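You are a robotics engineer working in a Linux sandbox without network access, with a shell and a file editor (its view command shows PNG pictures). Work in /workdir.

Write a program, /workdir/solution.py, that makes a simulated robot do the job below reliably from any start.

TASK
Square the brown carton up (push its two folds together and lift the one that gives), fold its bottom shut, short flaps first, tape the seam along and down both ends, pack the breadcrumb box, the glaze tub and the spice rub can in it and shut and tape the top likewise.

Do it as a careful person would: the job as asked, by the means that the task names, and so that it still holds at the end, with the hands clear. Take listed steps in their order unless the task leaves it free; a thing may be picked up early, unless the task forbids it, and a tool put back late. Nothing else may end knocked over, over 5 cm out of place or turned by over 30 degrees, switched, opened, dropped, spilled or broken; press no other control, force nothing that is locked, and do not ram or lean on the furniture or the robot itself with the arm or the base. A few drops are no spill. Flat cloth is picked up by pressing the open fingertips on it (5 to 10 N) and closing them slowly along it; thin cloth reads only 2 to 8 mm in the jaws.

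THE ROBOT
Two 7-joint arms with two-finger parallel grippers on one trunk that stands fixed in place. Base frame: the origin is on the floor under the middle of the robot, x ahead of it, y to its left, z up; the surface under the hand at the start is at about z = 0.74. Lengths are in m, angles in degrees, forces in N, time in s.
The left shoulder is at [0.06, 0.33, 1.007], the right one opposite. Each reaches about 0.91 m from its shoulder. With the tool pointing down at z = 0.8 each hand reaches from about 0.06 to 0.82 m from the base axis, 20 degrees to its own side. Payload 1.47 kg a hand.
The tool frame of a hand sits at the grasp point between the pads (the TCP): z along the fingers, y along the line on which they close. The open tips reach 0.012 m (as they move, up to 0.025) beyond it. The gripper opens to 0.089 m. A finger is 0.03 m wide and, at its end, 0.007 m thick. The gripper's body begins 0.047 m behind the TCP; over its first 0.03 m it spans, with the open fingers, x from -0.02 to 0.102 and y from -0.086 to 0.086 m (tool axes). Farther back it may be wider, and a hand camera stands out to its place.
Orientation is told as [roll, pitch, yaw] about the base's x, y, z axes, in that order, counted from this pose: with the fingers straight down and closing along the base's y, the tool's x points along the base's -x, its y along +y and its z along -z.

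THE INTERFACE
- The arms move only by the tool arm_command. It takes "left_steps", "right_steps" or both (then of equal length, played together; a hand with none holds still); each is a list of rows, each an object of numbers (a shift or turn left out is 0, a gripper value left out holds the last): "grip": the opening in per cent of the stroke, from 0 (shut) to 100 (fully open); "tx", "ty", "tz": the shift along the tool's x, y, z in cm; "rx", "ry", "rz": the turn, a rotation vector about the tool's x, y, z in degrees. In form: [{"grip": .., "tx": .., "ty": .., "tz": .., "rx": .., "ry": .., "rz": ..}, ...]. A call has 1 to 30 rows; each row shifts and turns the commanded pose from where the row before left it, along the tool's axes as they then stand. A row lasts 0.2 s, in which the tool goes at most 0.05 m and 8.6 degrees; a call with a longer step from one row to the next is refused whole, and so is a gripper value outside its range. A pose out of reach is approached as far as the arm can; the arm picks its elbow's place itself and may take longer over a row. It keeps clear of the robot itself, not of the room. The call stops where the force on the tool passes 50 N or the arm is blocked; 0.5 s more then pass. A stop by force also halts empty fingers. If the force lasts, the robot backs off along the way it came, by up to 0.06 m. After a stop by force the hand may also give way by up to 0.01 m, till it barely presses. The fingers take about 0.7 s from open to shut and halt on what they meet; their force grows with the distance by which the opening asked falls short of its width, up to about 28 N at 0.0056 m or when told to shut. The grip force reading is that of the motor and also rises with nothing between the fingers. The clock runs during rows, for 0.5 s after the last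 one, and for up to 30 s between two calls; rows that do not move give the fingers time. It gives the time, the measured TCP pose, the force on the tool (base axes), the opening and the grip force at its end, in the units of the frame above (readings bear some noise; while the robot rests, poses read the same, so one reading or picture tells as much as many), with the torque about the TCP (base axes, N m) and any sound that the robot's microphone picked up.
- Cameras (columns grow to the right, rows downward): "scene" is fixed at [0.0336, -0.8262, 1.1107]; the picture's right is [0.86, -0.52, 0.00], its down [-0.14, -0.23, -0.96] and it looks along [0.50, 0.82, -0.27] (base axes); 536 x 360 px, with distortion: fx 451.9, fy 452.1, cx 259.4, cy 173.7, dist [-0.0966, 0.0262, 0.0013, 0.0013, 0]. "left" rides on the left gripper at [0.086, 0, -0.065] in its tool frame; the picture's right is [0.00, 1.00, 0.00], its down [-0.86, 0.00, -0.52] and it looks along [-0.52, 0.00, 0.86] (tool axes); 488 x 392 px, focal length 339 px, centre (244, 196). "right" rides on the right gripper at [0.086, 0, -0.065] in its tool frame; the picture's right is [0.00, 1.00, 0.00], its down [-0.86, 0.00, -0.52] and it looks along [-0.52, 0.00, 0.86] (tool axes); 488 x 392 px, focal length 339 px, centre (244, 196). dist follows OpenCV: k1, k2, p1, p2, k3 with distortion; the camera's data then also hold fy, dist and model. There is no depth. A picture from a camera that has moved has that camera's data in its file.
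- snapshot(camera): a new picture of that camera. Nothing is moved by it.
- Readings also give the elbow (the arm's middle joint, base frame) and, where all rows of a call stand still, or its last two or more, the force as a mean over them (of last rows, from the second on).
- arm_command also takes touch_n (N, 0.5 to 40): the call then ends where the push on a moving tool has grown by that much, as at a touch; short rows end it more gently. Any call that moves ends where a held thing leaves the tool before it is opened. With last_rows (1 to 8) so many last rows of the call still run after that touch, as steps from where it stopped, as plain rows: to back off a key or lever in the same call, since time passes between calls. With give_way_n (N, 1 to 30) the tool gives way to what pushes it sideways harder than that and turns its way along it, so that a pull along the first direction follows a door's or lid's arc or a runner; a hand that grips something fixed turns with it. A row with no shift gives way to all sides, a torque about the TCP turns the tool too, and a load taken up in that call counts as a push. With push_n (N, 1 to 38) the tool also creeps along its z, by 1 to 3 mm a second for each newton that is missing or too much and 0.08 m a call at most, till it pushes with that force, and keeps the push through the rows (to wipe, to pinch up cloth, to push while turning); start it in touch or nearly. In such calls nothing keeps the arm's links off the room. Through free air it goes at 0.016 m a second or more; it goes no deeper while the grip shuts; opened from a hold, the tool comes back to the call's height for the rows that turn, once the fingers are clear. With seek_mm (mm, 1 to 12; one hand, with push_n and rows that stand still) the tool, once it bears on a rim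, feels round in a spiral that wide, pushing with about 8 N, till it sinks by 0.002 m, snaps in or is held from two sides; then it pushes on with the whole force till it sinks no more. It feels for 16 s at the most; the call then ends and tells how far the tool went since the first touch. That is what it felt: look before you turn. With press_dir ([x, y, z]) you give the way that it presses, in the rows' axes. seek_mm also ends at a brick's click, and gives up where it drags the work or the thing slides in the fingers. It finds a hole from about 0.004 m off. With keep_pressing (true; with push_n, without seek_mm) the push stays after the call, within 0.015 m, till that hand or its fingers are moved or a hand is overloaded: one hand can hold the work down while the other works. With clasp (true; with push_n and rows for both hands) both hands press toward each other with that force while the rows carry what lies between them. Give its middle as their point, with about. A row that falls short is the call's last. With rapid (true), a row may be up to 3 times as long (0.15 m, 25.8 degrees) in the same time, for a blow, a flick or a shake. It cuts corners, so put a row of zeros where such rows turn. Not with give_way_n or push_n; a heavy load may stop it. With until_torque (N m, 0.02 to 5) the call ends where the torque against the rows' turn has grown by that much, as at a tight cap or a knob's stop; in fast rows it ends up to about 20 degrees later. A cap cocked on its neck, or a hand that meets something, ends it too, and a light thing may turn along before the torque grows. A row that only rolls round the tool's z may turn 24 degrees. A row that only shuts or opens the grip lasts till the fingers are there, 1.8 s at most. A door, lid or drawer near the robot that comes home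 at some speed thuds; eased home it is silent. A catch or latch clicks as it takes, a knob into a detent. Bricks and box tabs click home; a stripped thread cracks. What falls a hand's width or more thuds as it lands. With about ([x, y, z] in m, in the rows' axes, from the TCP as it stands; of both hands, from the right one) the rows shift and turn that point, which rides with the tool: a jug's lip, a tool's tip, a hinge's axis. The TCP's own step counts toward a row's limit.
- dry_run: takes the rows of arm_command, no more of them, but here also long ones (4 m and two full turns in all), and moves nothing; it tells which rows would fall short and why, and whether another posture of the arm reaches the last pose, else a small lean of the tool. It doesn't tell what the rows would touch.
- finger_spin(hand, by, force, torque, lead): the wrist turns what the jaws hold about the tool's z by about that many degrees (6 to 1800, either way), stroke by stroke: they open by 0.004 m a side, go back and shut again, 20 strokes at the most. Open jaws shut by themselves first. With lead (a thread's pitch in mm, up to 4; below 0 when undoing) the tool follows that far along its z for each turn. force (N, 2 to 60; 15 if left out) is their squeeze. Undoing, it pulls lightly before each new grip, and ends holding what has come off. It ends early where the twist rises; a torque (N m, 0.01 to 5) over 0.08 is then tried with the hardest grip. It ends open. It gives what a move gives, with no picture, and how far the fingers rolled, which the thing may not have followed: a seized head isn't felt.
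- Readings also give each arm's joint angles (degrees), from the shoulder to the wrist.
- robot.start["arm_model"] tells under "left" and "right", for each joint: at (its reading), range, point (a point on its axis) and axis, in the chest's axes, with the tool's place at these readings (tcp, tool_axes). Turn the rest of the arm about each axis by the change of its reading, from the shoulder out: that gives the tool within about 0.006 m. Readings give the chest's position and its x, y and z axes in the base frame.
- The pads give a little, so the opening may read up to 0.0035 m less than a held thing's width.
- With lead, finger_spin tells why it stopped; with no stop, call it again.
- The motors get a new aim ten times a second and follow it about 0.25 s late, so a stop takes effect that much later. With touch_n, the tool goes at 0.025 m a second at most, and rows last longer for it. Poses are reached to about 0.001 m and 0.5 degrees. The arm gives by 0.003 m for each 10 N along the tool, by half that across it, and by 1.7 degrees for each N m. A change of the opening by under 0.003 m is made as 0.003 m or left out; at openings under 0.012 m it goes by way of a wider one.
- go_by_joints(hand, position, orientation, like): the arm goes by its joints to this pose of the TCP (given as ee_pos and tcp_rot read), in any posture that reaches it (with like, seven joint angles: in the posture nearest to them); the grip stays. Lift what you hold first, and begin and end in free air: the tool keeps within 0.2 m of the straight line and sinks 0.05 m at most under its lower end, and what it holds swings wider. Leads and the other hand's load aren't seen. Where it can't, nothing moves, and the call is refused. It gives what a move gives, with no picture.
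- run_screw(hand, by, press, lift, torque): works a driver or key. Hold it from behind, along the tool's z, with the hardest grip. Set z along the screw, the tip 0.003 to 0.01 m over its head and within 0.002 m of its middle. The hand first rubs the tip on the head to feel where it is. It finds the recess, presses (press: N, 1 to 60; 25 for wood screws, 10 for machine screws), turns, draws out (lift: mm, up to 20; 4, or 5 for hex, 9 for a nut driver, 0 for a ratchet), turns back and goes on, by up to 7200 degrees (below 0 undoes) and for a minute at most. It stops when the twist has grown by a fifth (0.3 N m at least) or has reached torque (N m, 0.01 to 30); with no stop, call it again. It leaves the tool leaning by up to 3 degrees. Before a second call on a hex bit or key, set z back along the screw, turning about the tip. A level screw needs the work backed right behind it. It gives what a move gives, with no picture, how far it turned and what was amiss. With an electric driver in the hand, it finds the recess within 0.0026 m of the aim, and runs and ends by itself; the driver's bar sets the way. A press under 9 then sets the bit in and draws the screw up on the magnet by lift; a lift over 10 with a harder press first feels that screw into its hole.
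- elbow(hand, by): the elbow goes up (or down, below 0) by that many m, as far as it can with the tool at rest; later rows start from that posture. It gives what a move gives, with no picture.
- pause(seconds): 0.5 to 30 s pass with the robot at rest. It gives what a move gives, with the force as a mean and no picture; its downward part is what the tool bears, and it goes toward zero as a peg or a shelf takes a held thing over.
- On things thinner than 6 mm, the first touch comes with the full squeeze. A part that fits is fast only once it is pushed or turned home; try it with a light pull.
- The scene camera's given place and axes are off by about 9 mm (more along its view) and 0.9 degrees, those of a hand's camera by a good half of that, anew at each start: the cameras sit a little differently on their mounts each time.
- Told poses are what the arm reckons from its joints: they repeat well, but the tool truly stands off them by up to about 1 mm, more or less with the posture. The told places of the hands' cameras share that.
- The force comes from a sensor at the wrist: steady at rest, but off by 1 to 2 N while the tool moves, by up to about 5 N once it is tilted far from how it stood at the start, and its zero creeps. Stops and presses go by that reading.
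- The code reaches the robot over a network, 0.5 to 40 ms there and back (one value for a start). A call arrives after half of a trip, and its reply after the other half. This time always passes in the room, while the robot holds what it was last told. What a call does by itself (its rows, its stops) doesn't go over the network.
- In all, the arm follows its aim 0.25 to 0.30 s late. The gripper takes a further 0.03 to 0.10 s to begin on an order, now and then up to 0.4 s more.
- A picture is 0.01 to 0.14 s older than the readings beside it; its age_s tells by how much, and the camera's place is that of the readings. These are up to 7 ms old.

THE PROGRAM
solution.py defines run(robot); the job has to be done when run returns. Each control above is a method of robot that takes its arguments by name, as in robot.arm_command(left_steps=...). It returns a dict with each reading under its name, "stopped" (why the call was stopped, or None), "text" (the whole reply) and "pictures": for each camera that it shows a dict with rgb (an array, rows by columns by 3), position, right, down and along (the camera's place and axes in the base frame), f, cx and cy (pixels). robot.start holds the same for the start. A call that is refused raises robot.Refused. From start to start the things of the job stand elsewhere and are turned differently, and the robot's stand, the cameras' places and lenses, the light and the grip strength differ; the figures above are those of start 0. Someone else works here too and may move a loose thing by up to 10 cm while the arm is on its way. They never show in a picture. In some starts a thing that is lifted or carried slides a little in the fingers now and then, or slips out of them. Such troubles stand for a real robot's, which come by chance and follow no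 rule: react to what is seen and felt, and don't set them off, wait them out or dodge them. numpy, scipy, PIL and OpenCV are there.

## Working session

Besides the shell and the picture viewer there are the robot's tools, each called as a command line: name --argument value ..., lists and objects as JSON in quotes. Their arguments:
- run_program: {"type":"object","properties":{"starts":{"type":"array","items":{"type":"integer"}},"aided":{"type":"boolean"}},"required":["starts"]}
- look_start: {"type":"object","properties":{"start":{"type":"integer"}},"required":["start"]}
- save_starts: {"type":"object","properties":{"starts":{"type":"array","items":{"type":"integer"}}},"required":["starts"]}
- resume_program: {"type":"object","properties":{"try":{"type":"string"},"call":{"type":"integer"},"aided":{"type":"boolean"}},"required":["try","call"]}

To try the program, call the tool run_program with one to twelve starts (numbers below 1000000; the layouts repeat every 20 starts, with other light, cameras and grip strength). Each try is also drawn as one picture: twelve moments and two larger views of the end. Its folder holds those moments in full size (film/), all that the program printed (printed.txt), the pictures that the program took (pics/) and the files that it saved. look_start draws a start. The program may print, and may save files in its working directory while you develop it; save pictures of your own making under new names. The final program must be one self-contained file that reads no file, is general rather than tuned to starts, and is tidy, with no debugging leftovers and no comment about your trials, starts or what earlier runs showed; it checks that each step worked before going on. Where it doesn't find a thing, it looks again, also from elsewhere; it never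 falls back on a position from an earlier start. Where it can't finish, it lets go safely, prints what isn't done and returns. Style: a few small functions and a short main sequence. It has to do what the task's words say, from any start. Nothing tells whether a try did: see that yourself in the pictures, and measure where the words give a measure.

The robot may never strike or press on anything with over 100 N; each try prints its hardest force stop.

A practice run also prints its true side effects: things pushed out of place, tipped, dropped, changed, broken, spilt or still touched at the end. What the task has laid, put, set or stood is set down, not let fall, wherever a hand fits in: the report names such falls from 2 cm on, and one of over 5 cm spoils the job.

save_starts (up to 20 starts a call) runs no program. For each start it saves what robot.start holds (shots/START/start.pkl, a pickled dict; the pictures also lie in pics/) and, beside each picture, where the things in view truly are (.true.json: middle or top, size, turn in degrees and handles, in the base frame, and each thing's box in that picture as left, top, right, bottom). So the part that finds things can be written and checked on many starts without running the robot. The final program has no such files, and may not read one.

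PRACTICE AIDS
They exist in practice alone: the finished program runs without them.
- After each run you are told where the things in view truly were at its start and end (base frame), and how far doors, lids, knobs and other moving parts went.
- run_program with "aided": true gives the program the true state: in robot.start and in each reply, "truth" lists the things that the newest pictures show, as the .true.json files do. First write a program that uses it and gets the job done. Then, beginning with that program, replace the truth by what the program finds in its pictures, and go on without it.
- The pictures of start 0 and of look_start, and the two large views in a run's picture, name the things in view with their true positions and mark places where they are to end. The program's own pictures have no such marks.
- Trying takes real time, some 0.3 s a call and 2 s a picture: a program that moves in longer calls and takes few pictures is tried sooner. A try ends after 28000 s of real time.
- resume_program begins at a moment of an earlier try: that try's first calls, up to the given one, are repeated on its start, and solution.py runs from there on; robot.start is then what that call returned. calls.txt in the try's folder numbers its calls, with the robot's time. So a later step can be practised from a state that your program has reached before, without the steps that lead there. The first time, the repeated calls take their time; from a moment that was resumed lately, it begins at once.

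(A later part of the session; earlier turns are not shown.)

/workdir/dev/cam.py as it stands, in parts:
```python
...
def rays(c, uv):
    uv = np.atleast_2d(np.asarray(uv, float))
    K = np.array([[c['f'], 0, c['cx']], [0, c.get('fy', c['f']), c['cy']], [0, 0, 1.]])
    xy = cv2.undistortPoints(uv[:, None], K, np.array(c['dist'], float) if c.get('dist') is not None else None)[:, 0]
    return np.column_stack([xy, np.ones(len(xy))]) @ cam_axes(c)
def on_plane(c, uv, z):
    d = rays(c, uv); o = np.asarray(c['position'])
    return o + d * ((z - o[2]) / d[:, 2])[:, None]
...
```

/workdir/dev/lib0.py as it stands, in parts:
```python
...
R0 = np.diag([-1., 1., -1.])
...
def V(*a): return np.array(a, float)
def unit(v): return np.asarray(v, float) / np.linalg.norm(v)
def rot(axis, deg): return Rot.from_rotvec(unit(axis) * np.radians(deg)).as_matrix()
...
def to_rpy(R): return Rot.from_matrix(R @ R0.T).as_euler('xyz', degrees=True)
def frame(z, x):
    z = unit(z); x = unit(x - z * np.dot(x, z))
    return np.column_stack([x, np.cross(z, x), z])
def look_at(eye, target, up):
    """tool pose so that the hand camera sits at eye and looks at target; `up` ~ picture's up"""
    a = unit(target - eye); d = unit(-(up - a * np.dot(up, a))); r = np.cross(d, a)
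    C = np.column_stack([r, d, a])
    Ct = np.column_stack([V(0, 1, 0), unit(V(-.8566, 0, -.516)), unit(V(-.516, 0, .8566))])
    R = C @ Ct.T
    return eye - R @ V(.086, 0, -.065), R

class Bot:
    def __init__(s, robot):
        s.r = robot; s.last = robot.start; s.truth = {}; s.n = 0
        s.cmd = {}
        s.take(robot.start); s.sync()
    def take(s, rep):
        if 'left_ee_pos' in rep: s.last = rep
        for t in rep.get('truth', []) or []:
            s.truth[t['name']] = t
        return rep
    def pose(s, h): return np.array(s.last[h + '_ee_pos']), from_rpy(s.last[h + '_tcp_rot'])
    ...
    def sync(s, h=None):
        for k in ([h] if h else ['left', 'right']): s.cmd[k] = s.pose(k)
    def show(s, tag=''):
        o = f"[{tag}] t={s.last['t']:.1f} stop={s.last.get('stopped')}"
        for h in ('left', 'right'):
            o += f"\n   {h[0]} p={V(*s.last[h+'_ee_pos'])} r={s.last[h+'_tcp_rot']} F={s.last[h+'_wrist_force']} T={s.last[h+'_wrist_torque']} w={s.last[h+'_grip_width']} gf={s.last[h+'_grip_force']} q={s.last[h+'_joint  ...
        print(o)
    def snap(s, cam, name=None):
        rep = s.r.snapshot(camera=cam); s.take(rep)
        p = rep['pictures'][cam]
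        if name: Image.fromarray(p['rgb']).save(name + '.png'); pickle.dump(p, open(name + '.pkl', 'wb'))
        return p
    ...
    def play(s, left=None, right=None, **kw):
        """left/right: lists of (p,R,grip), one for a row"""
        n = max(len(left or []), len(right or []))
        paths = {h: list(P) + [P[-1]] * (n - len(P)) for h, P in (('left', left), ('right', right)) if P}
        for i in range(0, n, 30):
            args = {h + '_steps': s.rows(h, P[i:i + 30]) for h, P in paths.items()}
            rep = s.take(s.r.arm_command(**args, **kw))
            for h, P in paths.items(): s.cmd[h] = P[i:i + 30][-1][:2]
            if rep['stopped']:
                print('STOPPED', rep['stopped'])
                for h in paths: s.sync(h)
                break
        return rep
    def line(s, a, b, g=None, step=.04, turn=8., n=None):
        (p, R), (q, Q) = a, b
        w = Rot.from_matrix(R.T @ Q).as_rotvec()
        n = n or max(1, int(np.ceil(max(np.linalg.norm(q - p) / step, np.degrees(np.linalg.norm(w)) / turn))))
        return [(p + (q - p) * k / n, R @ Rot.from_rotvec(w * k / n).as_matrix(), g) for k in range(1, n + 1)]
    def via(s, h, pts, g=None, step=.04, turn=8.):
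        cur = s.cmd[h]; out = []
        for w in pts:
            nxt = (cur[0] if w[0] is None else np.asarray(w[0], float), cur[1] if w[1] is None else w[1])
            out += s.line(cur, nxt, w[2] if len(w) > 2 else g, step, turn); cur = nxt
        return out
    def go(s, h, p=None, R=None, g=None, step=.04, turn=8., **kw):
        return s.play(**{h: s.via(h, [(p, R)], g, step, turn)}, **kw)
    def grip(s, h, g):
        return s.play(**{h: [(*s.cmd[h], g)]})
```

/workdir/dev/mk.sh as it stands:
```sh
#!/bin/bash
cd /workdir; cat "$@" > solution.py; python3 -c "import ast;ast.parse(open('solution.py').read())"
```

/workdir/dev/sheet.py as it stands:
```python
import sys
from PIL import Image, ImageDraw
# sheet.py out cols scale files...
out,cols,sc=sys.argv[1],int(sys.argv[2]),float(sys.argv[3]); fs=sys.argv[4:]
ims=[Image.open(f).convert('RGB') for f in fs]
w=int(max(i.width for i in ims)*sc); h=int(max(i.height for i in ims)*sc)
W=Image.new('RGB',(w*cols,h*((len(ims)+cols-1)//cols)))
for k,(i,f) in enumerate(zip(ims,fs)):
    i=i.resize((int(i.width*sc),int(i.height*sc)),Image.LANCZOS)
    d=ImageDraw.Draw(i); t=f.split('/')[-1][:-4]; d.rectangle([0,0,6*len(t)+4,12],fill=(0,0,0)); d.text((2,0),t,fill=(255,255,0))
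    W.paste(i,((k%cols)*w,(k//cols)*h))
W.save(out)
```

View /workdir/tmp/a.png

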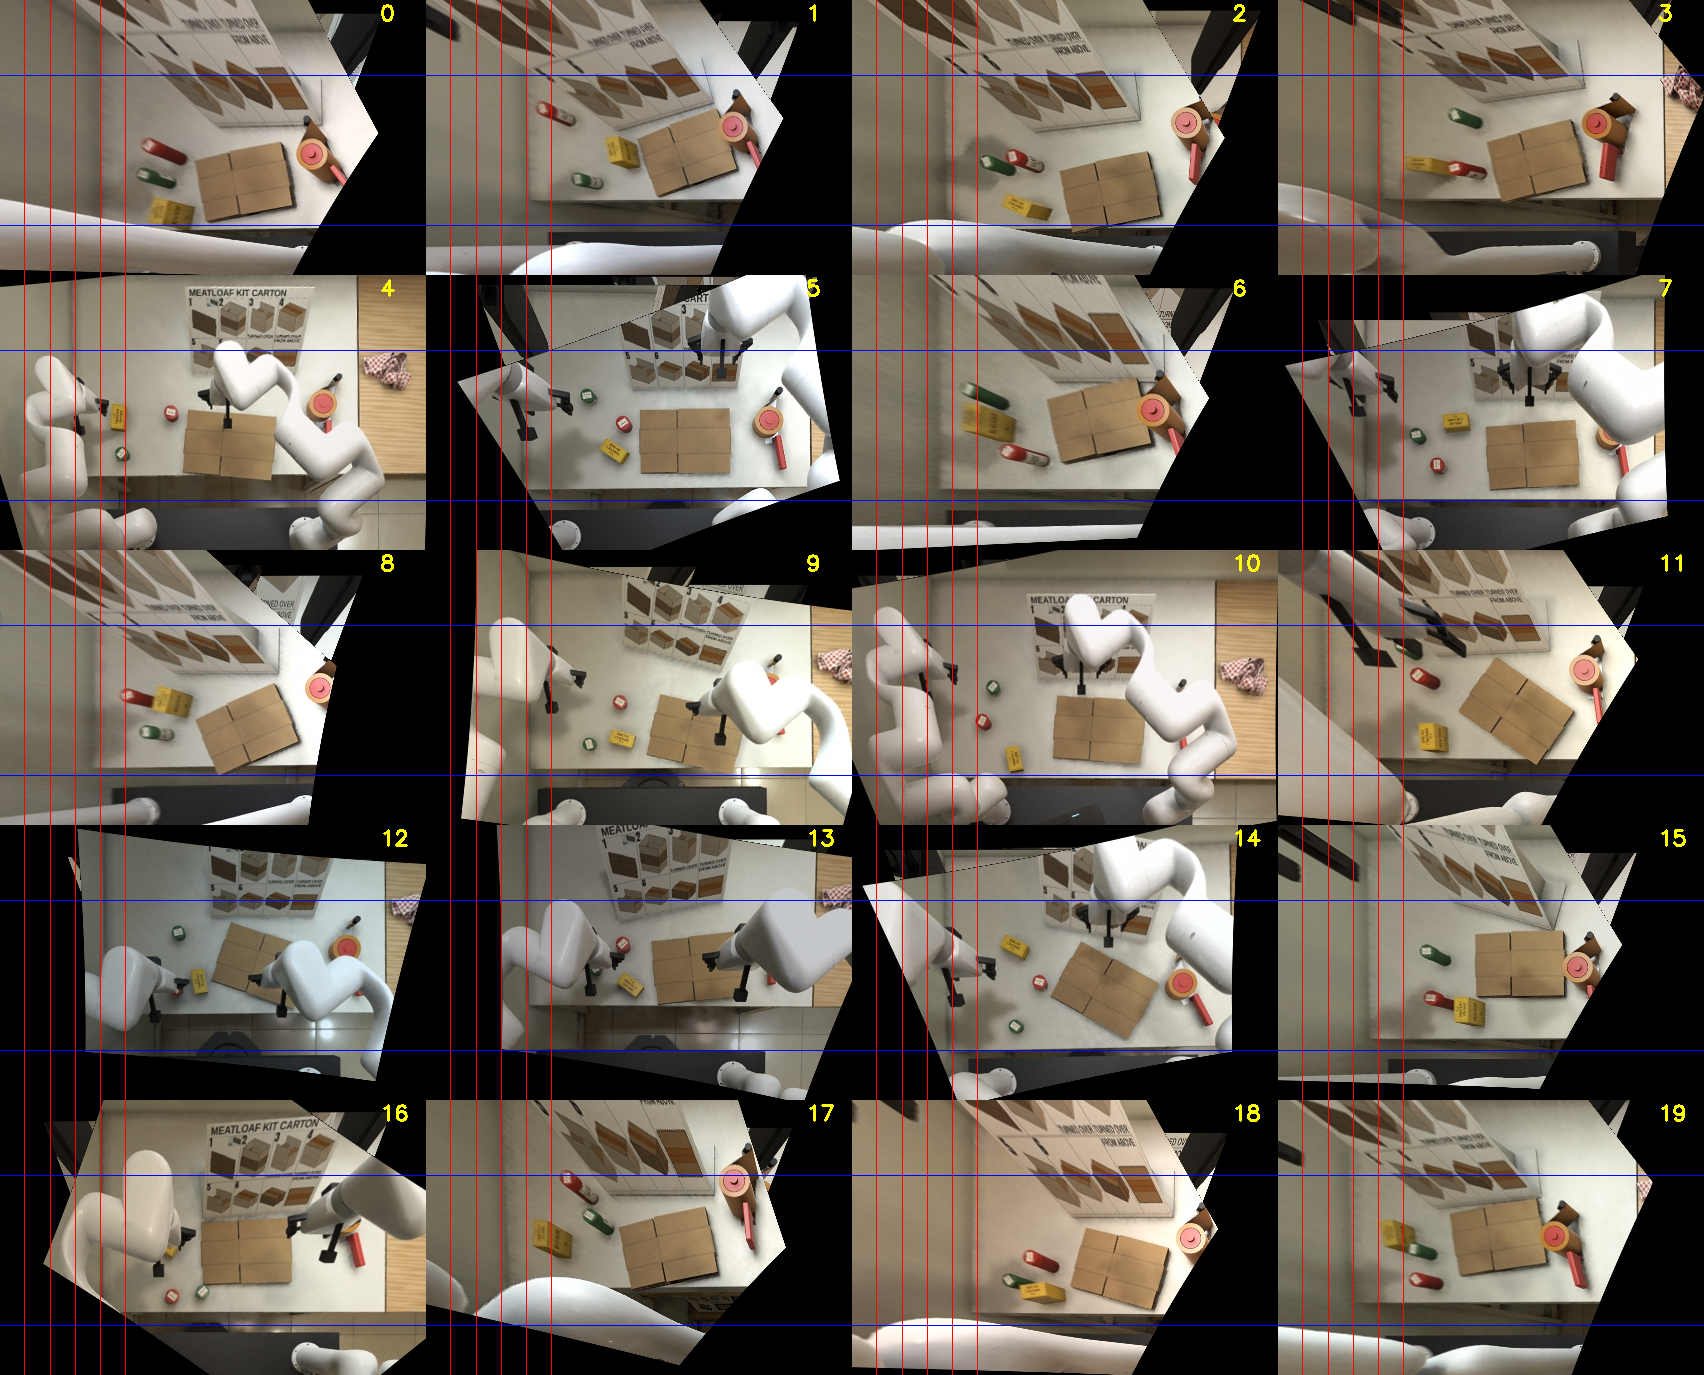

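```bash
cd /workdir; cat > dev/kin.py <<'EOF'
class Kin:
    def __init__(s, start, h):
        m = start['arm_model'][h]
        s.at = np.array(m['at']); s.lo, s.hi = np.array(m['range']).T
        s.pt = np.array(m['point']) + np.array(start['chest position'])
        s.ax = np.array([unit(a) for a in m['axis']])
        s.tcp = np.array(m['tcp']) + np.array(start['chest position'])
        u, _, vt = np.linalg.svd(np.array(m['tool_axes']).T); s.R = u @ vt
        s.K = [np.cross(np.eye(3), a) for a in s.ax]
    def fk(s, q):
        R, t = np.eye(3), np.zeros(3); pts, axs = [], []
        for a, p, K, d in zip(s.ax, s.pt, s.K, np.radians(q - s.at)):
            pts.append(R @ p + t); axs.append(R @ a)
            Q = np.eye(3) + np.sin(d) * K + (1 - np.cos(d)) * K @ K
            t = t + R @ (p - Q @ p); R = R @ Q
        return R @ s.tcp + t, R @ s.R, np.array(pts), np.array(axs)
    def ik(s, p, R, q0, bias=None, iters=60):
        q = np.array(q0, float)
        for it in range(iters):
            x, Q, pts, axs = s.fk(q)
            e = np.r_[p - x, .3 * Rot.from_matrix(R @ Q.T).as_rotvec()]
            J = np.vstack([np.cross(axs, x - pts).T, .3 * axs.T])
            Ji = J.T @ np.linalg.inv(J @ J.T + 1e-5 * np.eye(6))
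            dq = Ji @ e
            if bias is not None and it < iters - 10: dq += (np.eye(7) - Ji @ J) @ np.radians(bias - q) * .3
            elif np.linalg.norm(e) < 1e-4: break
            q = np.clip(q + np.degrees(dq) * min(1, .4 / (np.abs(dq).max() + 1e-9)), s.lo, s.hi)
        return q, np.linalg.norm(e)
EOF
python3 - <<'EOF'
import re
s=open('/workdir/dev/lib0.py').read()
s=s.replace("""            if rep['stopped']:
""","""            for h in paths:
                p, R = s.pose(h)
                if np.linalg.norm(p - s.cmd[h][0]) > .012 or Rot.from_matrix(R.T @ s.cmd[h][1]).magnitude() > .07:
                    print('SHORT', h, p - s.cmd[h][0], [l for l in rep['text'].split('\\n') if ':' not in l or len(l) > 90]); s.sync(h)
            for l in rep['text'].split('\\n'):
                if not l.startswith(('t:', 'left_', 'right_', 'chest', 'stops so', 'left joints allow', 'right joints allow', 'stopped')): print('   NOTE', l)
            if rep['stopped']:
""")
s+='''    def joints(s, h, p, R, like=None):
        kw = {} if like is None else dict(like=[float(v) for v in like])
        rep = s.take(s.r.go_by_joints(hand=h, position=[float(v) for v in p], orientation=[float(v) for v in to_rpy(R)], **kw))
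        s.sync(h)
        if rep['stopped']: print('STOPPED', rep['stopped'])
        return rep
    def carton(s):
        T = s.truth; o = ''
        for n, t in T.items():
            if n.startswith('brown carton ') and 'now' in t: o += f" {''.join(w[0] for w in n.split()[2:])}={t['now']}"
        c = T.get('brown carton', {})
        return o + f" | {c.get('centre')} yaw {c.get('yaw')} tilt {c.get('tilt')}"
    def brief(s, tag=''):
        print(f"[{tag}] t={s.last['t']:.1f} FL={s.last['left_wrist_force']} FR={s.last['right_wrist_force']}" + s.carton())
'''
open('/workdir/dev/lib0.py','w').write(s)
EOF
cat > tmp/t.py <<'EOF'
exec(open('dev/lib0.py').read()); exec(open('dev/kin.py').read())
s=pickle.load(open('shots/5/start.pkl','rb'))
k=Kin(s,'right')
for q in ([-15.4, 104.9, 175.2, 101.5, -71.0, 129.0, -175.4],[-130.7, 89.1, 108.1, 135.5, -81.7, 106.4, 114.1]):
    p,R,pts,_=k.fk(np.array(q)); print(p,to_rpy(R))
k=Kin(s,'left')
for b in ([0,0,0,90,0,70,-150],[20,0,20,90,0,70,-150],[-20,0,40,90,0,70,-150]):
  q,e=k.ik(V(.43,.045,.77),R0,k.at,bias=V(*b)); print(q,e,k.fk(q)[2][3])
EOF
python3 tmp/t.py
cat > dev/e3.py <<'EOF'
def run(robot):
    b = Bot(robot)
    C = b.truth['brown carton']; c = V(*C['centre']); c[2] = .74
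    u = rot(Z, C['yaw']) @ X     # toward the right fold
    R = rot(Z, C['yaw'] + 90) @ R0
    lf = c - u * .107; hinge = c + u * .105 + Z * .003
    b.play(left=b.via('left', [(lf - u * .02 + Z * .12, R)], 0), right=b.via('right', [(hinge + u * .18 + Z * .2, R), (hinge + u * .18 + Z * .06, R)], 0))
    b.show('above')
    b.go('right', hinge + u * .18, touch_n=4, step=.01); b.show('table')
    zt = b.pose('right')[0][2]; print('tip', zt - .74)
    b.go('right', b.cmd['right'][0] + Z * .003)
    b.go('left', (lf - u * .02) * V(1, 1, 0) + Z * (zt + .003)); b.show('left down')
    b.snap('right', 'r0'); b.snap('left', 'l0')
    b.go('left', b.cmd['left'][0] + u * .008, step=.004)
    b.go('right', b.cmd['right'][0] - u * .03, touch_n=4, step=.005); b.show('pinch')
    b.snap('scene', 's0'); b.brief('pinch')
    p0 = b.pose('right')[0]; r = .15
    for a0, a1 in [(2, 10), (10, 30), (30, 60), (60, 90)]:
        path = [(p0 + u * r * (np.cos(np.radians(a)) - 1) + Z * (r - .012) * (np.sin(np.radians(a)) - .035), R, None) for a in np.linspace(a0, a1, 7)[1:]]
        b.play(right=path + [path[-1]] * 3); b.snap('scene', f's{a1}'); b.brief(a1)
    b.show('up')
    b.snap('right', 'r1'); b.snap('left', 'l1')
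    b.go('right', b.cmd['right'][0] + u * .03, step=.005); b.snap('scene'); b.brief('back 3')
    b.go('right', b.cmd['right'][0] + u * .05, step=.005); b.snap('scene'); b.brief('back 8')
    b.go('right', b.cmd['right'][0] + u * .08, step=.005); b.snap('scene'); b.brief('back 16')
    b.take(robot.pause(seconds=10)); b.snap('scene', 's100'); b.brief('later')
EOF
dev/mk.sh dev/lib0.py dev/e3.py
```

```text
[ 0.421  -0.1698  1.2088] [ 11.9569 -46.7466  82.6723]
[ 0.3032 -0.6405  0.8658] [ 1.858   6.673  71.0586]
[  23.7901   19.5196   13.4842  129.1402   -8.4163   32.124  -136.3324] 2.1303533938876435e-05 [0.1886 0.2599 1.2662]
[  23.9612   19.5054   13.3171  129.143    -8.3094   32.1159 -136.409 ] 2.1036641985641788e-05 [0.1884 0.2597 1.2662]
[   3.0894   23.019    33.8733  128.4391  -22.7646   34.2651 -126.073 ] 2.6125015580930912e-05 [0.2128 0.2925 1.2597]
```

run_program --starts '[5]' --aided true

```text
start 5: the program ran to its end; ended at 39 s after 27 calls; force stops 1, the hardest at 57 N; side effects: none; picture: runs/004_start5/film.png
truly, at the start (base frame, m): brown carton middle [0.43, -0.073, 0.742], turned -90.0 degrees; breadcrumb box middle [0.388, 0.125, 0.76], turned -124.0 degrees; brown carton inside top [0.385, -0.073, 0.818], turned -90.0 degrees; glaze tub middle [0.491, 0.086, 0.761], turned 125.0 degrees; spice rub can middle [0.599, 0.223, 0.758], turned -80.0 degrees; carton leaflet middle [0.734, -0.148, 0.873], turned -90.0 degrees; brown carton back top flap middle [0.519, -0.223, 0.751], turned to 0.0 degrees (shut 90.0, open 0.0); brown carton back wall middle [0.43, -0.223, 0.751], turned to 178.0 degrees (shut 90.0, open 0.0); brown carton front top flap middle [0.519, -0.073, 0.742], turned to 0.0 degrees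 (shut 90.0, open 0.0); brown carton left top flap middle [0.515, -0.043, 0.748], turned to 0.0 degrees (shut 90.0, open 0.0); red tape gun middle [0.459, -0.484, 0.769], turned 10.0 degrees; brown carton back bottom flap middle [0.341, -0.223, 0.751], turned to 0.0 degrees (shut 90.0, open 0.0); brown carton left wall middle [0.43, -0.043, 0.748], turned to 2.0 degrees (shut 90.0, open 0.0); brown carton front bottom flap middle [0.341, -0.073, 0.742], turned to 0.0 degrees (shut 90.0, open 0.0); brown carton left bottom flap middle [0.345, -0.043, 0.748], turned to 0.0 degrees (shut 90.0, open 0.0)
truly, at the end (base frame, m): brown carton middle [0.435, -0.045, 0.742], turned -91.0 degrees; breadcrumb box middle [0.388, 0.125, 0.76], turned -124.0 degrees; brown carton inside top [0.39, -0.044, 0.818], turned -91.0 degrees; glaze tub middle [0.491, 0.086, 0.761], turned 125.0 degrees; spice rub can middle [0.599, 0.223, 0.758], turned -80.0 degrees; brown carton left wall middle [0.435, -0.009, 0.773], turned to 21.7 degrees (shut 90.0, open 0.0); brown carton left bottom flap middle [0.35, -0.008, 0.773], turned to 0.0 degrees (shut 90.0, open 0.0); brown carton left top flap middle [0.52, -0.01, 0.773], turned to 0.0 degrees (shut 90.0, open 0.0); brown carton front bottom flap middle [0.346, -0.044, 0.742], turned to 0.0 degrees (shut 90.0, open 0.0); brown carton front top flap middle [0.524, -0.046, 0.742], turned to 0.2 degrees (shut 90.0, open 0.0); red tape gun middle [0.459, -0.484, 0.769], turned 10.0 degrees; brown carton right wall middle [0.433, -0.22, 0.77], turned to 21.7 degrees (shut 90.0, open 0.0); brown carton right top flap middle [0.517, -0.221, 0.77], turned to -0.0 degrees (shut 90.0, open 0.0); brown carton back wall middle [0.433, -0.184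, 0.801], turned to 158.3 degrees (shut 90.0, open 0.0); brown carton right bottom flap middle [0.348, -0.219, 0.77], turned to -0.0 degrees (shut 90.0, open 0.0); brown carton back top flap middle [0.522, -0.185, 0.801], turned to -0.0 degrees (shut 90.0, open 0.0)
truly, parts that move: brown carton back top flap turns from 90 (shut) to 0 (open) degrees: 0 at the start, 0 to 0 on the way, -0 at the end; brown carton back wall turns from 90 (shut) to 0 (open) degrees: 178 at the start, 116.1 to 178 on the way, 158.3 at the end; brown carton front top flap turns from 90 (shut) to 0 (open) degrees: 0 at the start, 0 to 0.2 on the way, 0.2 at the end; brown carton left top flap turns from 90 (shut) to 0 (open) degrees: 0 at the start, 0 to 0 on the way, 0 at the end; brown carton back bottom flap turns from 90 (shut) to 0 (open) degrees: 0 at the start, 0 to 0 on the way, -0 at the end; brown carton left wall turns from 90 (shut) to 0 (open) degrees: 2 at the start, 2 to 63.9 on the way, 21.7 at the end; brown carton front bottom flap turns from 90 (shut) to 0 (open) degrees: 0 at the start, 0 to 0 on the way, 0 at the end; brown carton left bottom flap turns from 90 (shut) to 0 (open) degrees: 0 at the start, 0 to 0 on the way, 0 at the end
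 -68.5, 54.0, -132.1]
[pinch] t=10.3 FL=[0.0, 3.5, 0.0] FR=[0.0, -4.2, 0.4] btf=0.0 bw=178.0 ftf=0.0 ltf=0.0 bbf=0.0 lw=2.0 fbf=0.0 lbf=0.0 rw=2.0 rbf=-0.0 | [0.43, -0.062, 0.742] yaw -90.0 tilt 0
[10] t=12.8 FL=[0.0, 3.8, -0.6] FR=[0.0, -3.7, -0.5] btf=0.0 bw=178.0 ftf=0.0 ltf=0.0 bbf=0.0 lw=2.0 fbf=0.0 lbf=0.0 rw=2.0 rbf=-0.0 | [0.43, -0.063, 0.747] yaw -90.0 tilt 3
[30] t=15.3 FL=[-0.2, 12.6, 1.9] FR=[-0.1, -13.9, 2.1] btf=0.0 bw=178.0 ftf=0.0 ltf=0.0 bbf=0.0 lw=2.1 fbf=0.0 lbf=0.0 rw=2.1 rbf=-0.0 | [0.431, -0.056, 0.761] yaw -90.0 tilt 10
[60] t=17.8 FL=[-2.5, 17.0, 8.7] FR=[-1.8, -16.6, 5.7] btf=-0.0 bw=123.5 ftf=0.1 ltf=0.0 bbf=-0.0 lw=56.5 fbf=0.0 lbf=0.0 rw=56.5 rbf=-0.0 | [0.431, -0.062, 0.742] yaw -90.0 tilt 0
SHORT right [ 0.0043 -0.0555 -0.0017] ['stopped in row 5 (left hand): the force on the tool passed its limit at 57 N (the readings are from after the stop); the commanded pose is now the measured one']
STOPPED stopped in row 5 (left hand): the force on the tool passed its limit at 57 N (the readings are from after the stop); the commanded pose is now the measured one
[90] t=19.3 FL=[-0.6, 4.5, 2.9] FR=[-0.3, -4.8, 0.3] btf=-0.0 bw=116.1 ftf=0.1 ltf=0.0 bbf=-0.0 lw=63.9 fbf=0.0 lbf=0.0 rw=63.9 rbf=-0.0 | [0.436, -0.054, 0.743] yaw -90.0 tilt 1
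[up] t=19.3 stop=stopped in row 5 (left hand): the force on the tool passed its limit at 57 N (the readings are from after the stop); the commanded pose is now the measured one
   l p=[0.4362 0.067  0.7767] r=[-5.2, -0.6, 0.6] F=[-0.6, 4.5, 2.9] T=[-0.42, 0.01, -0.07] w=0.0 gf=0.0 q=[36.5, 15.6, -2.2, 134.1, 9.9, 27.2, -153.7]
   r p=[ 0.4345 -0.2355  0.8993] r=[-1.2, 0.3, -0.9] F=[-0.3, -4.8, 0.3] T=[0.01, -0.04, 0.03] w=0.0 gf=22.7 q=[-83.0, 44.8, 106.6, 136.1, -47.2, 69.3, -127.7]
[back 3] t=21.4 FL=[0.1, 0.1, -0.3] FR=[-0.5, 0.1, -0.4] btf=-0.0 bw=158.3 ftf=0.2 ltf=0.0 bbf=-0.0 lw=21.7 fbf=0.0 lbf=0.0 rw=21.7 rbf=-0.0 | [0.435, -0.045, 0.742] yaw -91.0 tilt 0
[back 8] t=24.0 FL=[0.1, 0.1, -0.4] FR=[-0.2, 0.0, -0.4] btf=-0.0 bw=158.3 ftf=0.2 ltf=0.0 bbf=-0.0 lw=21.7 fbf=0.0 lbf=0.0 rw=21.7 rbf=-0.0 | [0.435, -0.045, 0.742] yaw -91.0 tilt 0
[back 16] t=28.0 FL=[0.1, 0.1, -0.4] FR=[-0.4, 0.0, -0.5] btf=-0.0 bw=158.3 ftf=0.2 ltf=0.0 bbf=-0.0 lw=21.7 fbf=0.0 lbf=0.0 rw=21.7 rbf=-0.0 | [0.435, -0.045, 0.742] yaw -91.0 tilt 0
[later] t=38.5 FL=[0.1, 0.0, -0.3] FR=[-0.4, 0.0, -0.2] btf=-0.0 bw=158.3 ftf=0.2 ltf=0.0 bbf=-0.0 lw=21.7 fbf=0.0 lbf=0.0 rw=21.7 rbf=-0.0 | [0.435, -0.045, 0.742] yaw -91.0 tilt 0
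```

```bash
cd /workdir/runs; cat $(ls -d */ | tail -1)printed.txt
```

```text
[above] t=2.6 stop=None
   l p=[0.4298 0.0542 0.86  ] r=[0.1, 0.2, 0.2] F=[0.0, 0.1, -0.1] T=[-0.02, 0.0, 0.0] w=0.0 gf=19.9 q=[43.5, 7.1, -6.9, 127.4, 1.3, 45.8, -144.1]
   r p=[ 0.4293 -0.3579  0.8031] r=[-0.2, 0.0, 0.1] F=[0.0, -0.3, -0.2] T=[0.05, -0.02, 0.0] w=0.0 gf=22.3 q=[-95.6, 49.8, 90.6, 143.7, -63.2, 59.1, -139.3]
SHORT right [-0.0001  0.0001  0.0214] ["stopped in row 5 (right hand): the force on the tool changed by as much as was asked; the commanded pose now lies on the row's line, as far along as the tool got"]
STOPPED stopped in row 5 (right hand): the force on the tool changed by as much as was asked; the commanded pose now lies on the row's line, as far along as the tool got
[table] t=5.1 stop=stopped in row 5 (right hand): the force on the tool changed by as much as was asked; the commanded pose now lies on the row's line, as far along as the tool got
   l p=[0.4299 0.0541 0.86  ] r=[0.1, 0.2, 0.2] F=[0.1, 0.0, -0.1] T=[-0.01, 0.02, 0.01] w=0.0 gf=20.3 q=[43.5, 7.1, -6.9, 127.4, 1.3, 45.9, -144.1]
   r p=[ 0.4299 -0.3579  0.7644] r=[-0.2, -0.1, 0.0] F=[-0.4, -0.1, 0.8] T=[0.01, -0.03, 0.0] w=0.0 gf=22.5 q=[-90.1, 50.0, 81.4, 143.6, -69.3, 54.2, -136.3]
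tip 0.024399999999999977
[left down] t=7.1 stop=None
   l p=[0.4298 0.0541 0.7672] r=[0.2, 0.3, 0.2] F=[0.2, -0.1, 0.0] T=[0.01, 0.03, 0.01] w=0.0 gf=19.5 q=[41.9, 18.8, -5.1, 130.2, 3.2, 31.5, -145.5]
   r p=[ 0.4298 -0.358   0.7675] r=[-0.2, -0.2, 0.0] F=[-0.1, -0.5, -0.1] T=[0.06, -0.01, 0.01] w=0.0 gf=22.7 q=[-90.6, 49.8, 82.1, 143.7, -68.9, 54.4, -136.6]
[pinch] t=10.3 stop=None
   l p=[0.4294 0.0485 0.7666] r=[0.3, 0.3, 0.3] F=[0.0, 3.5, 0.0] T=[0.09, 0.01, 0.0] w=0.0 gf=19.8 q=[42.4, 19.3, -4.9, 129.4, 3.0, 31.9, -144.5]
   r p=[ 0.4302 -0.33    0.7678] r=[-0.4, -0.2, -0.1] F=[0.0, -4.2, 0.4] T=[-0.05, -0.02, -0.02] w=0.0 gf=22.2 q=[-86.2, 49.1, 82.1, 143.9, -68.5, 54.0, -132.1]
[pinch] t=10.3 FL=[0.0, 3.5, 0.0] FR=[0.0, -4.2, 0.4] btf=0.0 bw=178.0 ftf=0.0 ltf=0.0 bbf=0.0 lw=2.0 fbf=0.0 lbf=0.0 rw=2.0 rbf=-0.0 | [0.43, -0.062, 0.742] yaw -90.0 tilt 0
[10] t=12.8 FL=[0.0, 3.8, -0.6] FR=[0.0, -3.7, -0.5] btf=0.0 bw=178.0 ftf=0.0 ltf=0.0 bbf=0.0 lw=2.0 fbf=0.0 lbf=0.0 rw=2.0 rbf=-0.0 | [0.43, -0.063, 0.747] yaw -90.0 tilt 3
[30] t=15.3 FL=[-0.2, 12.6, 1.9] FR=[-0.1, -13.9, 2.1] btf=0.0 bw=178.0 ftf=0.0 ltf=0.0 bbf=0.0 lw=2.1 fbf=0.0 lbf=0.0 rw=2.1 rbf=-0.0 | [0.431, -0.056, 0.761] yaw -90.0 tilt 10
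[60] t=17.8 FL=[-2.5, 17.0, 8.7] FR=[-1.8, -16.6, 5.7] btf=-0.0 bw=123.5 ftf=0.1 ltf=0.0 bbf=-0.0 lw=56.5 fbf=0.0 lbf=0.0 rw=56.5 rbf=-0.0 | [0.431, -0.062, 0.742] yaw -90.0 tilt 0
SHORT right [ 0.0043 -0.0555 -0.0017] ['stopped in row 5 (left hand): the force on the tool passed its limit at 57 N (the readings are from after the stop); the commanded pose is now the measured one']
STOPPED stopped in row 5 (left hand): the force on the tool passed its limit at 57 N (the readings are from after the stop); the commanded pose is now the measured one
[90] t=19.3 FL=[-0.6, 4.5, 2.9] FR=[-0.3, -4.8, 0.3] btf=-0.0 bw=116.1 ftf=0.1 ltf=0.0 bbf=-0.0 lw=63.9 fbf=0.0 lbf=0.0 rw=63.9 rbf=-0.0 | [0.436, -0.054, 0.743] yaw -90.0 tilt 1
[up] t=19.3 stop=stopped in row 5 (left hand): the force on the tool passed its limit at 57 N (the readings are from after the stop); the commanded pose is now the measured one
   l p=[0.4362 0.067  0.7767] r=[-5.2, -0.6, 0.6] F=[-0.6, 4.5, 2.9] T=[-0.42, 0.01, -0.07] w=0.0 gf=0.0 q=[36.5, 15.6, -2.2, 134.1, 9.9, 27.2, -153.7]
   r p=[ 0.4345 -0.2355  0.8993] r=[-1.2, 0.3, -0.9] F=[-0.3, -4.8, 0.3] T=[0.01, -0.04, 0.03] w=0.0 gf=22.7 q=[-83.0, 44.8, 106.6, 136.1, -47.2, 69.3, -127.7]
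[back 3] t=21.4 FL=[0.1, 0.1, -0.3] FR=[-0.5, 0.1, -0.4] btf=-0.0 bw=158.3 ftf=0.2 ltf=0.0 bbf=-0.0 lw=21.7 fbf=0.0 lbf=0.0 rw=21.7 rbf=-0.0 | [0.435, -0.045, 0.742] yaw -91.0 tilt 0
[back 8] t=24.0 FL=[0.1, 0.1, -0.4] FR=[-0.2, 0.0, -0.4] btf=-0.0 bw=158.3 ftf=0.2 ltf=0.0 bbf=-0.0 lw=21.7 fbf=0.0 lbf=0.0 rw=21.7 rbf=-0.0 | [0.435, -0.045, 0.742] yaw -91.0 tilt 0
[back 16] t=28.0 FL=[0.1, 0.1, -0.4] FR=[-0.4, 0.0, -0.5] btf=-0.0 bw=158.3 ftf=0.2 ltf=0.0 bbf=-0.0 lw=21.7 fbf=0.0 lbf=0.0 rw=21.7 rbf=-0.0 | [0.435, -0.045, 0.742] yaw -91.0 tilt 0
[later] t=38.5 FL=[0.1, 0.0, -0.3] FR=[-0.4, 0.0, -0.2] btf=-0.0 bw=158.3 ftf=0.2 ltf=0.0 bbf=-0.0 lw=21.7 fbf=0.0 lbf=0.0 rw=21.7 rbf=-0.0 | [0.435, -0.045, 0.742] yaw -91.0 tilt 0
```

```bash
cd /workdir/runs/004_start5; python3 ../../dev/sheet.py /workdir/tmp/b.png 3 1 r0.png l0.png s30.png r1.png l1.png s90.png
```

```text
(no output)
```

View /workdir/tmp/b.png

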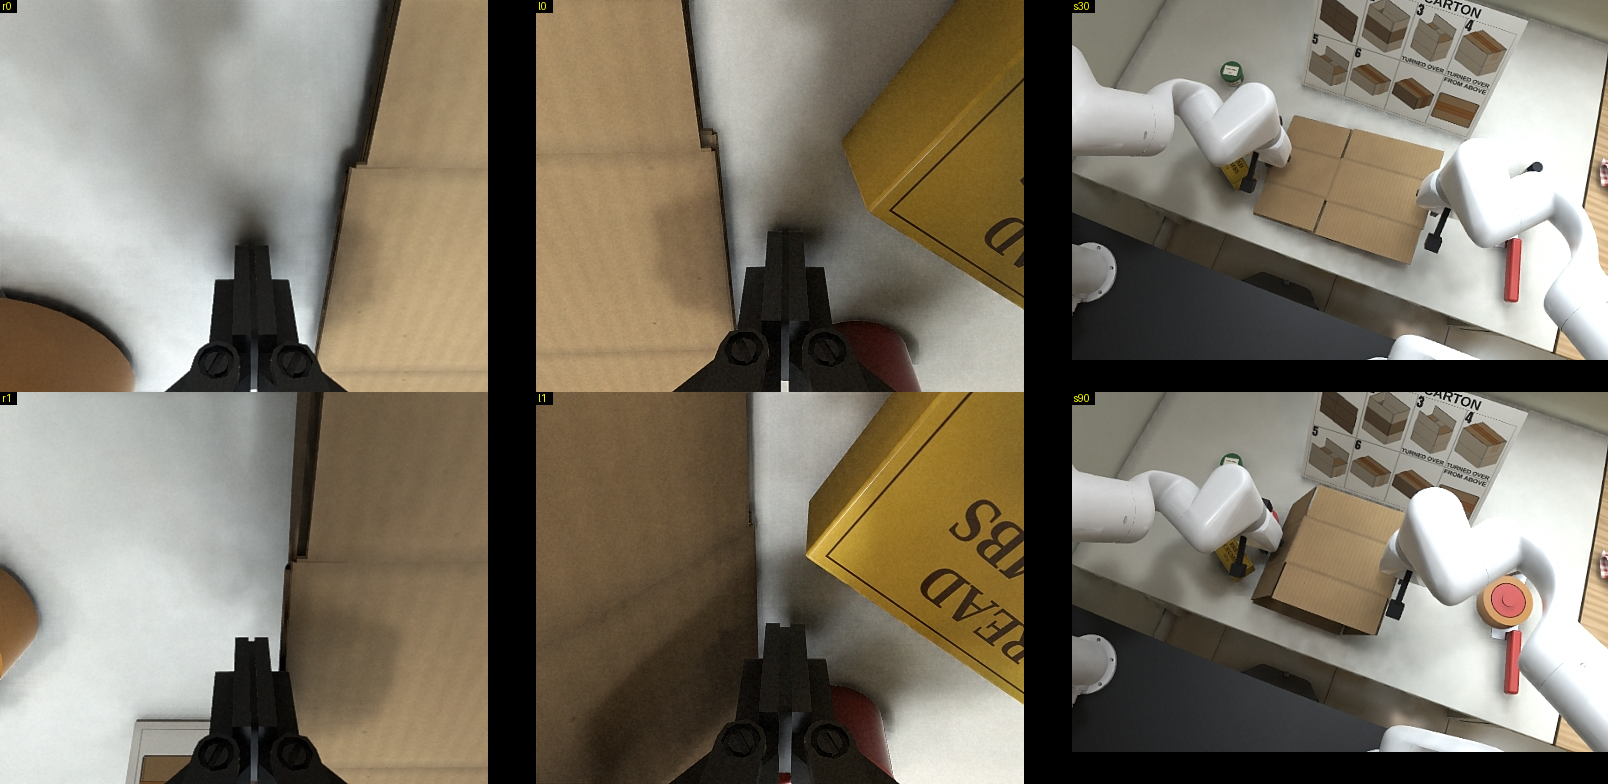

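```bash
cd /workdir
cat > tmp/t.py <<'EOF'
exec(open('dev/lib0.py').read()); exec(open('dev/cam.py').read())
C=[pickle.load(open(f'runs/002_start5/gun{i}.pkl','rb')) for i in range(4)]
c0=V(.459,-.484,.769); Rg=rot(Z,10)
def tri(obs):
    A=np.zeros((3,3)); b=np.zeros(3)
    for i,uv in obs:
        uv=V(uv[0]%732,uv[1]%588)/1.5
        d=unit(rays(C[i],uv)[0]); M=np.eye(3)-np.outer(d,d); A+=M; b+=M@C[i]['position']
    p=np.linalg.solve(A,b); return Rg.T@(p-c0)
def pl(i,uv,z): return Rg.T@(on_plane(C[i],V(uv[0]%732,uv[1]%588)/1.5,z)[0]-c0)
print('roller',tri([(0,(290,522)),(1,(947,443)),(3,(989,1033))]))
print('roll',tri([(0,(384,356)),(1,(1138,96)),(2,(400,1067)),(3,(1134,815))]))
print('blade',tri([(0,(330,504)),(1,(1029,405)),(3,(1044,1016))]))
print('blade base',tri([(0,(316,489)),(1,(996,376)),(3,(1022,1000))]))
for i,uv,z in [(0,(290,522),.798),(0,(272,522),.798),(0,(384,356),.794),(0,(469,356),.794),(0,(443,356),.794),(0,(324,60),.78),(0,(356,60),.78),(0,(340,56),.78),(0,(342,264),.78),(2,(303,890),.78),(2,(356,890),.78),(2,(330,908),.78),(0,(400,241),.742),(0,(323,241),.742)]: print(i,uv,pl(i,uv,z))
EOF
python3 tmp/t.py
```

```text
roller [ 0.1412 -0.044   0.0246]
roll [0.0401 0.0128 0.0174]
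blade [ 0.1296 -0.0198  0.0255]
blade base [ 0.1212 -0.0287  0.0244]
0 (290, 522) [ 0.1374 -0.0439  0.029 ]
0 (272, 522) [ 0.1374 -0.0547  0.029 ]
0 (384, 356) [0.0372 0.0127 0.025 ]
0 (469, 356) [0.0372 0.0638 0.025 ]
0 (443, 356) [0.0372 0.0482 0.025 ]
0 (324, 60) [-0.1422 -0.0238  0.011 ]
0 (356, 60) [-0.1422 -0.0043  0.011 ]
0 (340, 56) [-0.1446 -0.014   0.011 ]
0 (342, 264) [-0.0181 -0.013   0.011 ]
2 (303, 890) [-0.0265 -0.0228  0.011 ]
2 (356, 890) [-0.0265 -0.0032  0.011 ]
2 (330, 908) [-0.0198 -0.0129  0.011 ]
0 (400, 241) [-0.0343  0.0256 -0.027 ]
0 (323, 241) [-0.0343 -0.0279 -0.027 ]
```

```bash
cd /workdir; cat > tmp/t.py <<'EOF'
exec(open('dev/lib0.py').read()); exec(open('dev/kin.py').read())
np.set_printoptions(precision=2)
s=pickle.load(open('shots/5/start.pkl','rb'))
k=Kin(s,'right')
ROLLER=V(-.177,-.034,0)
def gun_pose(roller,sdir,beta):
    b=np.radians(beta); R=frame(np.cross(sdir,Z),sdir*np.cos(b)+Z*np.sin(b))
    return roller-R@ROLLER,R
rng=np.random.default_rng(0)
for name,sd in (('-x',-X),('diag',unit(V(-1,1,0))),('+y',Y)):
  c=V(.42,-.08,.93)
  path=[gun_pose(c-sd*.117-Z*.06,sd,110),gun_pose(c-sd*.11,sd,100),gun_pose(c,sd,60),gun_pose(c+sd*.11,sd,40),gun_pose(c+sd*.117-Z*.06,sd,65)]
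  print(name); seen=[]
  for t in range(14):
    q0=V(rng.uniform(-90,90),rng.uniform(-20,60),rng.uniform(-90,90),100,rng.uniform(-150,150),rng.uniform(-60,120),rng.uniform(-150,150))
    q,e=k.ik(*path[0],q0,bias=V(0,20,0,100,q0[4],q0[5],q0[6]))
    if e>1e-3 or any(np.abs(q-o).max()<40 for o in seen): continue
    seen.append(q); out=[]
    for P in path:
        q,e=k.ik(*P,q); out.append(f'{q.round()} {e:.3f} {k.fk(q)[2][3]}')
    print('  ',out[0],'\n  ',out[2],'\n  ',out[3],'\n')
EOF
python3 tmp/t.py
```

```text
-x
   [  51.  113. -106.  102. -142.  131.  -44.] 0.000 [ 0.27 -0.15  0.91] 
   [  85.  118.  -99.  156. -125.  145.  -64.] 0.000 [ 0.14 -0.07  0.88] 
   [ 152.  118.  -57.  181. -126.  123.  -95.] 0.107 [-0.14 -0.17  0.84] 

   [   5.   31.   -6.   98.   93.   92. -109.] 0.000 [ 0.26 -0.32  1.23] 
   [   8.  -25.   -6.  153.   89.   86. -158.] 0.000 [-0.02 -0.35  1.29] 
   [   5.  -91.   -2.  181.   89.   85. -149.] 0.079 [-0.23 -0.36  1.06] 

   [ 165.  -83. -110.   35. -158.  -73.  104.] 0.000 [ 0.36 -0.36  1.02] 
   [ 109.  -78.  -79.  130. -166.  -30.   62.] 0.000 [ 0.2  -0.58  1.08] 
   [  87.  -88.  -69.  163. -172.  -19.   53.] 0.000 [ 0.09 -0.62  1.03] 

   [-16.  89.  95.  34. 175. -72. 114.] 0.000 [ 0.36 -0.36  1.01] 
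   [-68.  89. 111. 130. 166. -30.  92.] 0.000 [ 0.21 -0.58  1.03] 
   [-90.  96. 122. 164. 165. -20.  86.] 0.000 [ 0.11 -0.62  1.  ] 

   [-54.  83.  89. 104.  10.  41. -75.] 0.000 [ 0.27 -0.54  1.04] 
   [ -90.   91.  107.  161.   -2.   20. -101.] 0.000 [ 0.11 -0.62  1.02] 
   [-175.  112.   84.  181.   -7.   68. -115.] 0.184 [-0.2  -0.41  0.89] 

   [ -28.   37.   37.   99.   75.   75. -108.] 0.000 [ 0.26 -0.4   1.22] 
   [ -44.  -33.   38.  153.  100.  111. -156.] 0.000 [-0.01 -0.22  1.27] 
   [ -11.  -92.   12.  181.  100.  103. -148.] 0.074 [-0.23 -0.26  1.05] 

   [ 127. -103.  -81.  103.  -24.   43.  -53.] 0.000 [ 0.27 -0.53  0.95] 
   [  95. -109.  -81.  158.  -45.   28.  -71.] 0.000 [ 0.14 -0.6   0.92] 
   [ -26. -108.   44.  181.  137.  127. -131.] 0.119 [-0.18 -0.17  0.95] 

diag
   [-86.  87.  93. 126. 175.  -5. 120.] 0.000 [ 0.14 -0.62  1.03] 
   [-132.   42.  174.  158.  175.   26.  150.] 0.003 [-0.04 -0.45  1.26] 
   [-33.  88. 106. 171. 175.  90.  38.] 0.174 [ 0.33 -0.45  1.03] 

   [  -3.   -4.   -5.  145.  120.   67. -127.] 0.000 [ 0.09 -0.34  1.3 ] 
   [  10.  -50.   33.  161.  160.   33. -168.] 0.000 [-0.14 -0.34  1.23] 
   [   1.  -77.   75.  149.  175.   15. -155.] 0.000 [-0.22 -0.28  1.09] 

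   [ -7.  26.  -8. 135. -60. -83.  39.] 0.000 [ 0.23 -0.36  1.25] 
   [ 18. -16.  17. 171. -11. -66. -21.] 0.000 [ 0.02 -0.33  1.3 ] 
   [ 28.   5.  59. 159.  43. -79. -66.] 0.000 [ 0.09 -0.26  1.3 ] 

   [-89.  87.  91. 152.  -5. -19. -62.] 0.000 [ 0.12 -0.62  1.03] 
   [-69.  36. 122. 170.  13. -67. -66.] 0.000 [ 0.16 -0.45  1.26] 
   [-42.  -4. 127. 160.  43. -75. -59.] 0.000 [ 0.05 -0.26  1.3 ] 

   [  96.  -70. -104.  145.  -60.  -27.   -6.] 0.000 [ 0.14 -0.6   1.1 ] 
   [ 85. -21. -41. 171.   2. -65. -44.] 0.000 [ 0.09 -0.4   1.29] 
   [ 99.   3. -13. 159.  43. -76. -62.] 0.000 [ 0.06 -0.26  1.3 ] 

+y
   [151.  91. -94. 175. 173.  25. -67.] 0.000 [-0.17 -0.14  1.01] 
   [144.  68. -89. 132. 119. -22. -73.] 0.000 [-0.13 -0.13  1.12] 
   [ 115.   58.  -56.   88.  119.  -52. -105.] 0.000 [-0.01 -0.07  1.14] 

   [  -7.  -59.   26.  177. -165.   28. -151.] 0.000 [-0.16 -0.28  1.2 ] 
   [ -39.  -85.   68.  127. -144.  -18. -175.] 0.000 [-0.13 -0.11  1.05] 
   [ -62.  -96.   67.   84. -145.  -42. -174.] 0.000 [-0.04 -0.05  1.  ] 
```

```bash
cd /workdir; cat >> dev/lib0.py <<'EOF'
    def posture(s, h, p, R, bias):
        k = Kin(s.start0, h) if hasattr(s, 'start0') else s.kin[h]
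        q, e = k.ik(p, R, V(*bias), bias=V(*bias))
        print('posture', h, q.round(), round(e, 4), 'elbow', k.fk(q)[2][3])
        return s.joints(h, p, R, like=q)
EOF
python3 - <<'EOF'
s=open('/workdir/dev/lib0.py').read()
s=s.replace("        s.take(robot.start); s.sync()\n","        s.take(robot.start); s.sync()\n        s.kin = {h: Kin({'arm_model': ARM, 'chest position': [0, 0, 1.007]}, h) for h in ('left', 'right')}\n")
import pickle
st=pickle.load(open('/workdir/shots/0/start.pkl','rb'))
open('/workdir/dev/kin.py','a').write('ARM = '+repr(st['arm_model'])+'\n')
open('/workdir/dev/lib0.py','w').write(s)
EOF
cat > dev/e4.py <<'EOF'
ROLLER = V(.177, .034, 0)     # in the tool frame, camera on the nose side
def gun_pose(roller, sdir, beta):
    a = np.radians(beta); R = frame(np.cross(sdir, Z), -sdir * np.cos(a) - Z * np.sin(a))
    return roller - R @ ROLLER, R
def run(robot):
    b = Bot(robot)
    G = b.truth['red tape gun']; c = V(*G['centre']); u = rot(Z, G['yaw']) @ X; v = np.cross(Z, u)
    R = frame(-Z, u); g = c - u * .036 - v * .017
    b.posture('right', g + Z * .2, R, [-20, 10, 0, 110, 0, 60, 0]); b.show('above')
    b.snap('right', 'r0')
    b.go('right', g + Z * .06, g=45)
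    b.go('right', g, step=.01, touch_n=5); b.take(robot.pause(seconds=.5)); b.show('down')
    b.grip('right', 0); b.take(robot.pause(seconds=.5)); b.show('grip')
    b.snap('right', 'r1')
    b.go('right', g + Z * .2, step=.02); b.take(robot.pause(seconds=.5)); b.show('lift')
    b.snap('right', 'r2'); print(b.truth['red tape gun'])
    p, R = gun_pose(V(.53, -.1, .87), -X, 45)
    b.go('right', p, R); b.take(robot.pause(seconds=.5)); b.show('upright')
    b.snap('scene', 's0'); print(b.truth['red tape gun'])
    nose = V(.53, -.1, .87)
    b.posture('left', V(.42, .15, 1.0), rot(Z, -30) @ R0, [20, 0, 20, 120, 0, 60, -90])
    for i, (d, up) in enumerate([(V(-.3, 1, .5), -Z), (V(.2, 1, .5), -Z), (V(.6, .6, .6), -Z)]):
        p, R = look_at(nose + unit(d) * .2, nose, up)
        b.go('left', p, R); b.show(f'l{i}'); b.snap('left', f'l{i}')
EOF
dev/mk.sh dev/lib0.py dev/kin.py dev/e4.py; cat > dev/last.sh <<'EOF'
#!/bin/bash
cd /workdir/runs; d=$(ls -d */ | tail -1); echo $d; cat ${d}printed.txt | cut -c1-${1:-230}
EOF
chmod +x dev/last.sh
```

```text
(no output)
```

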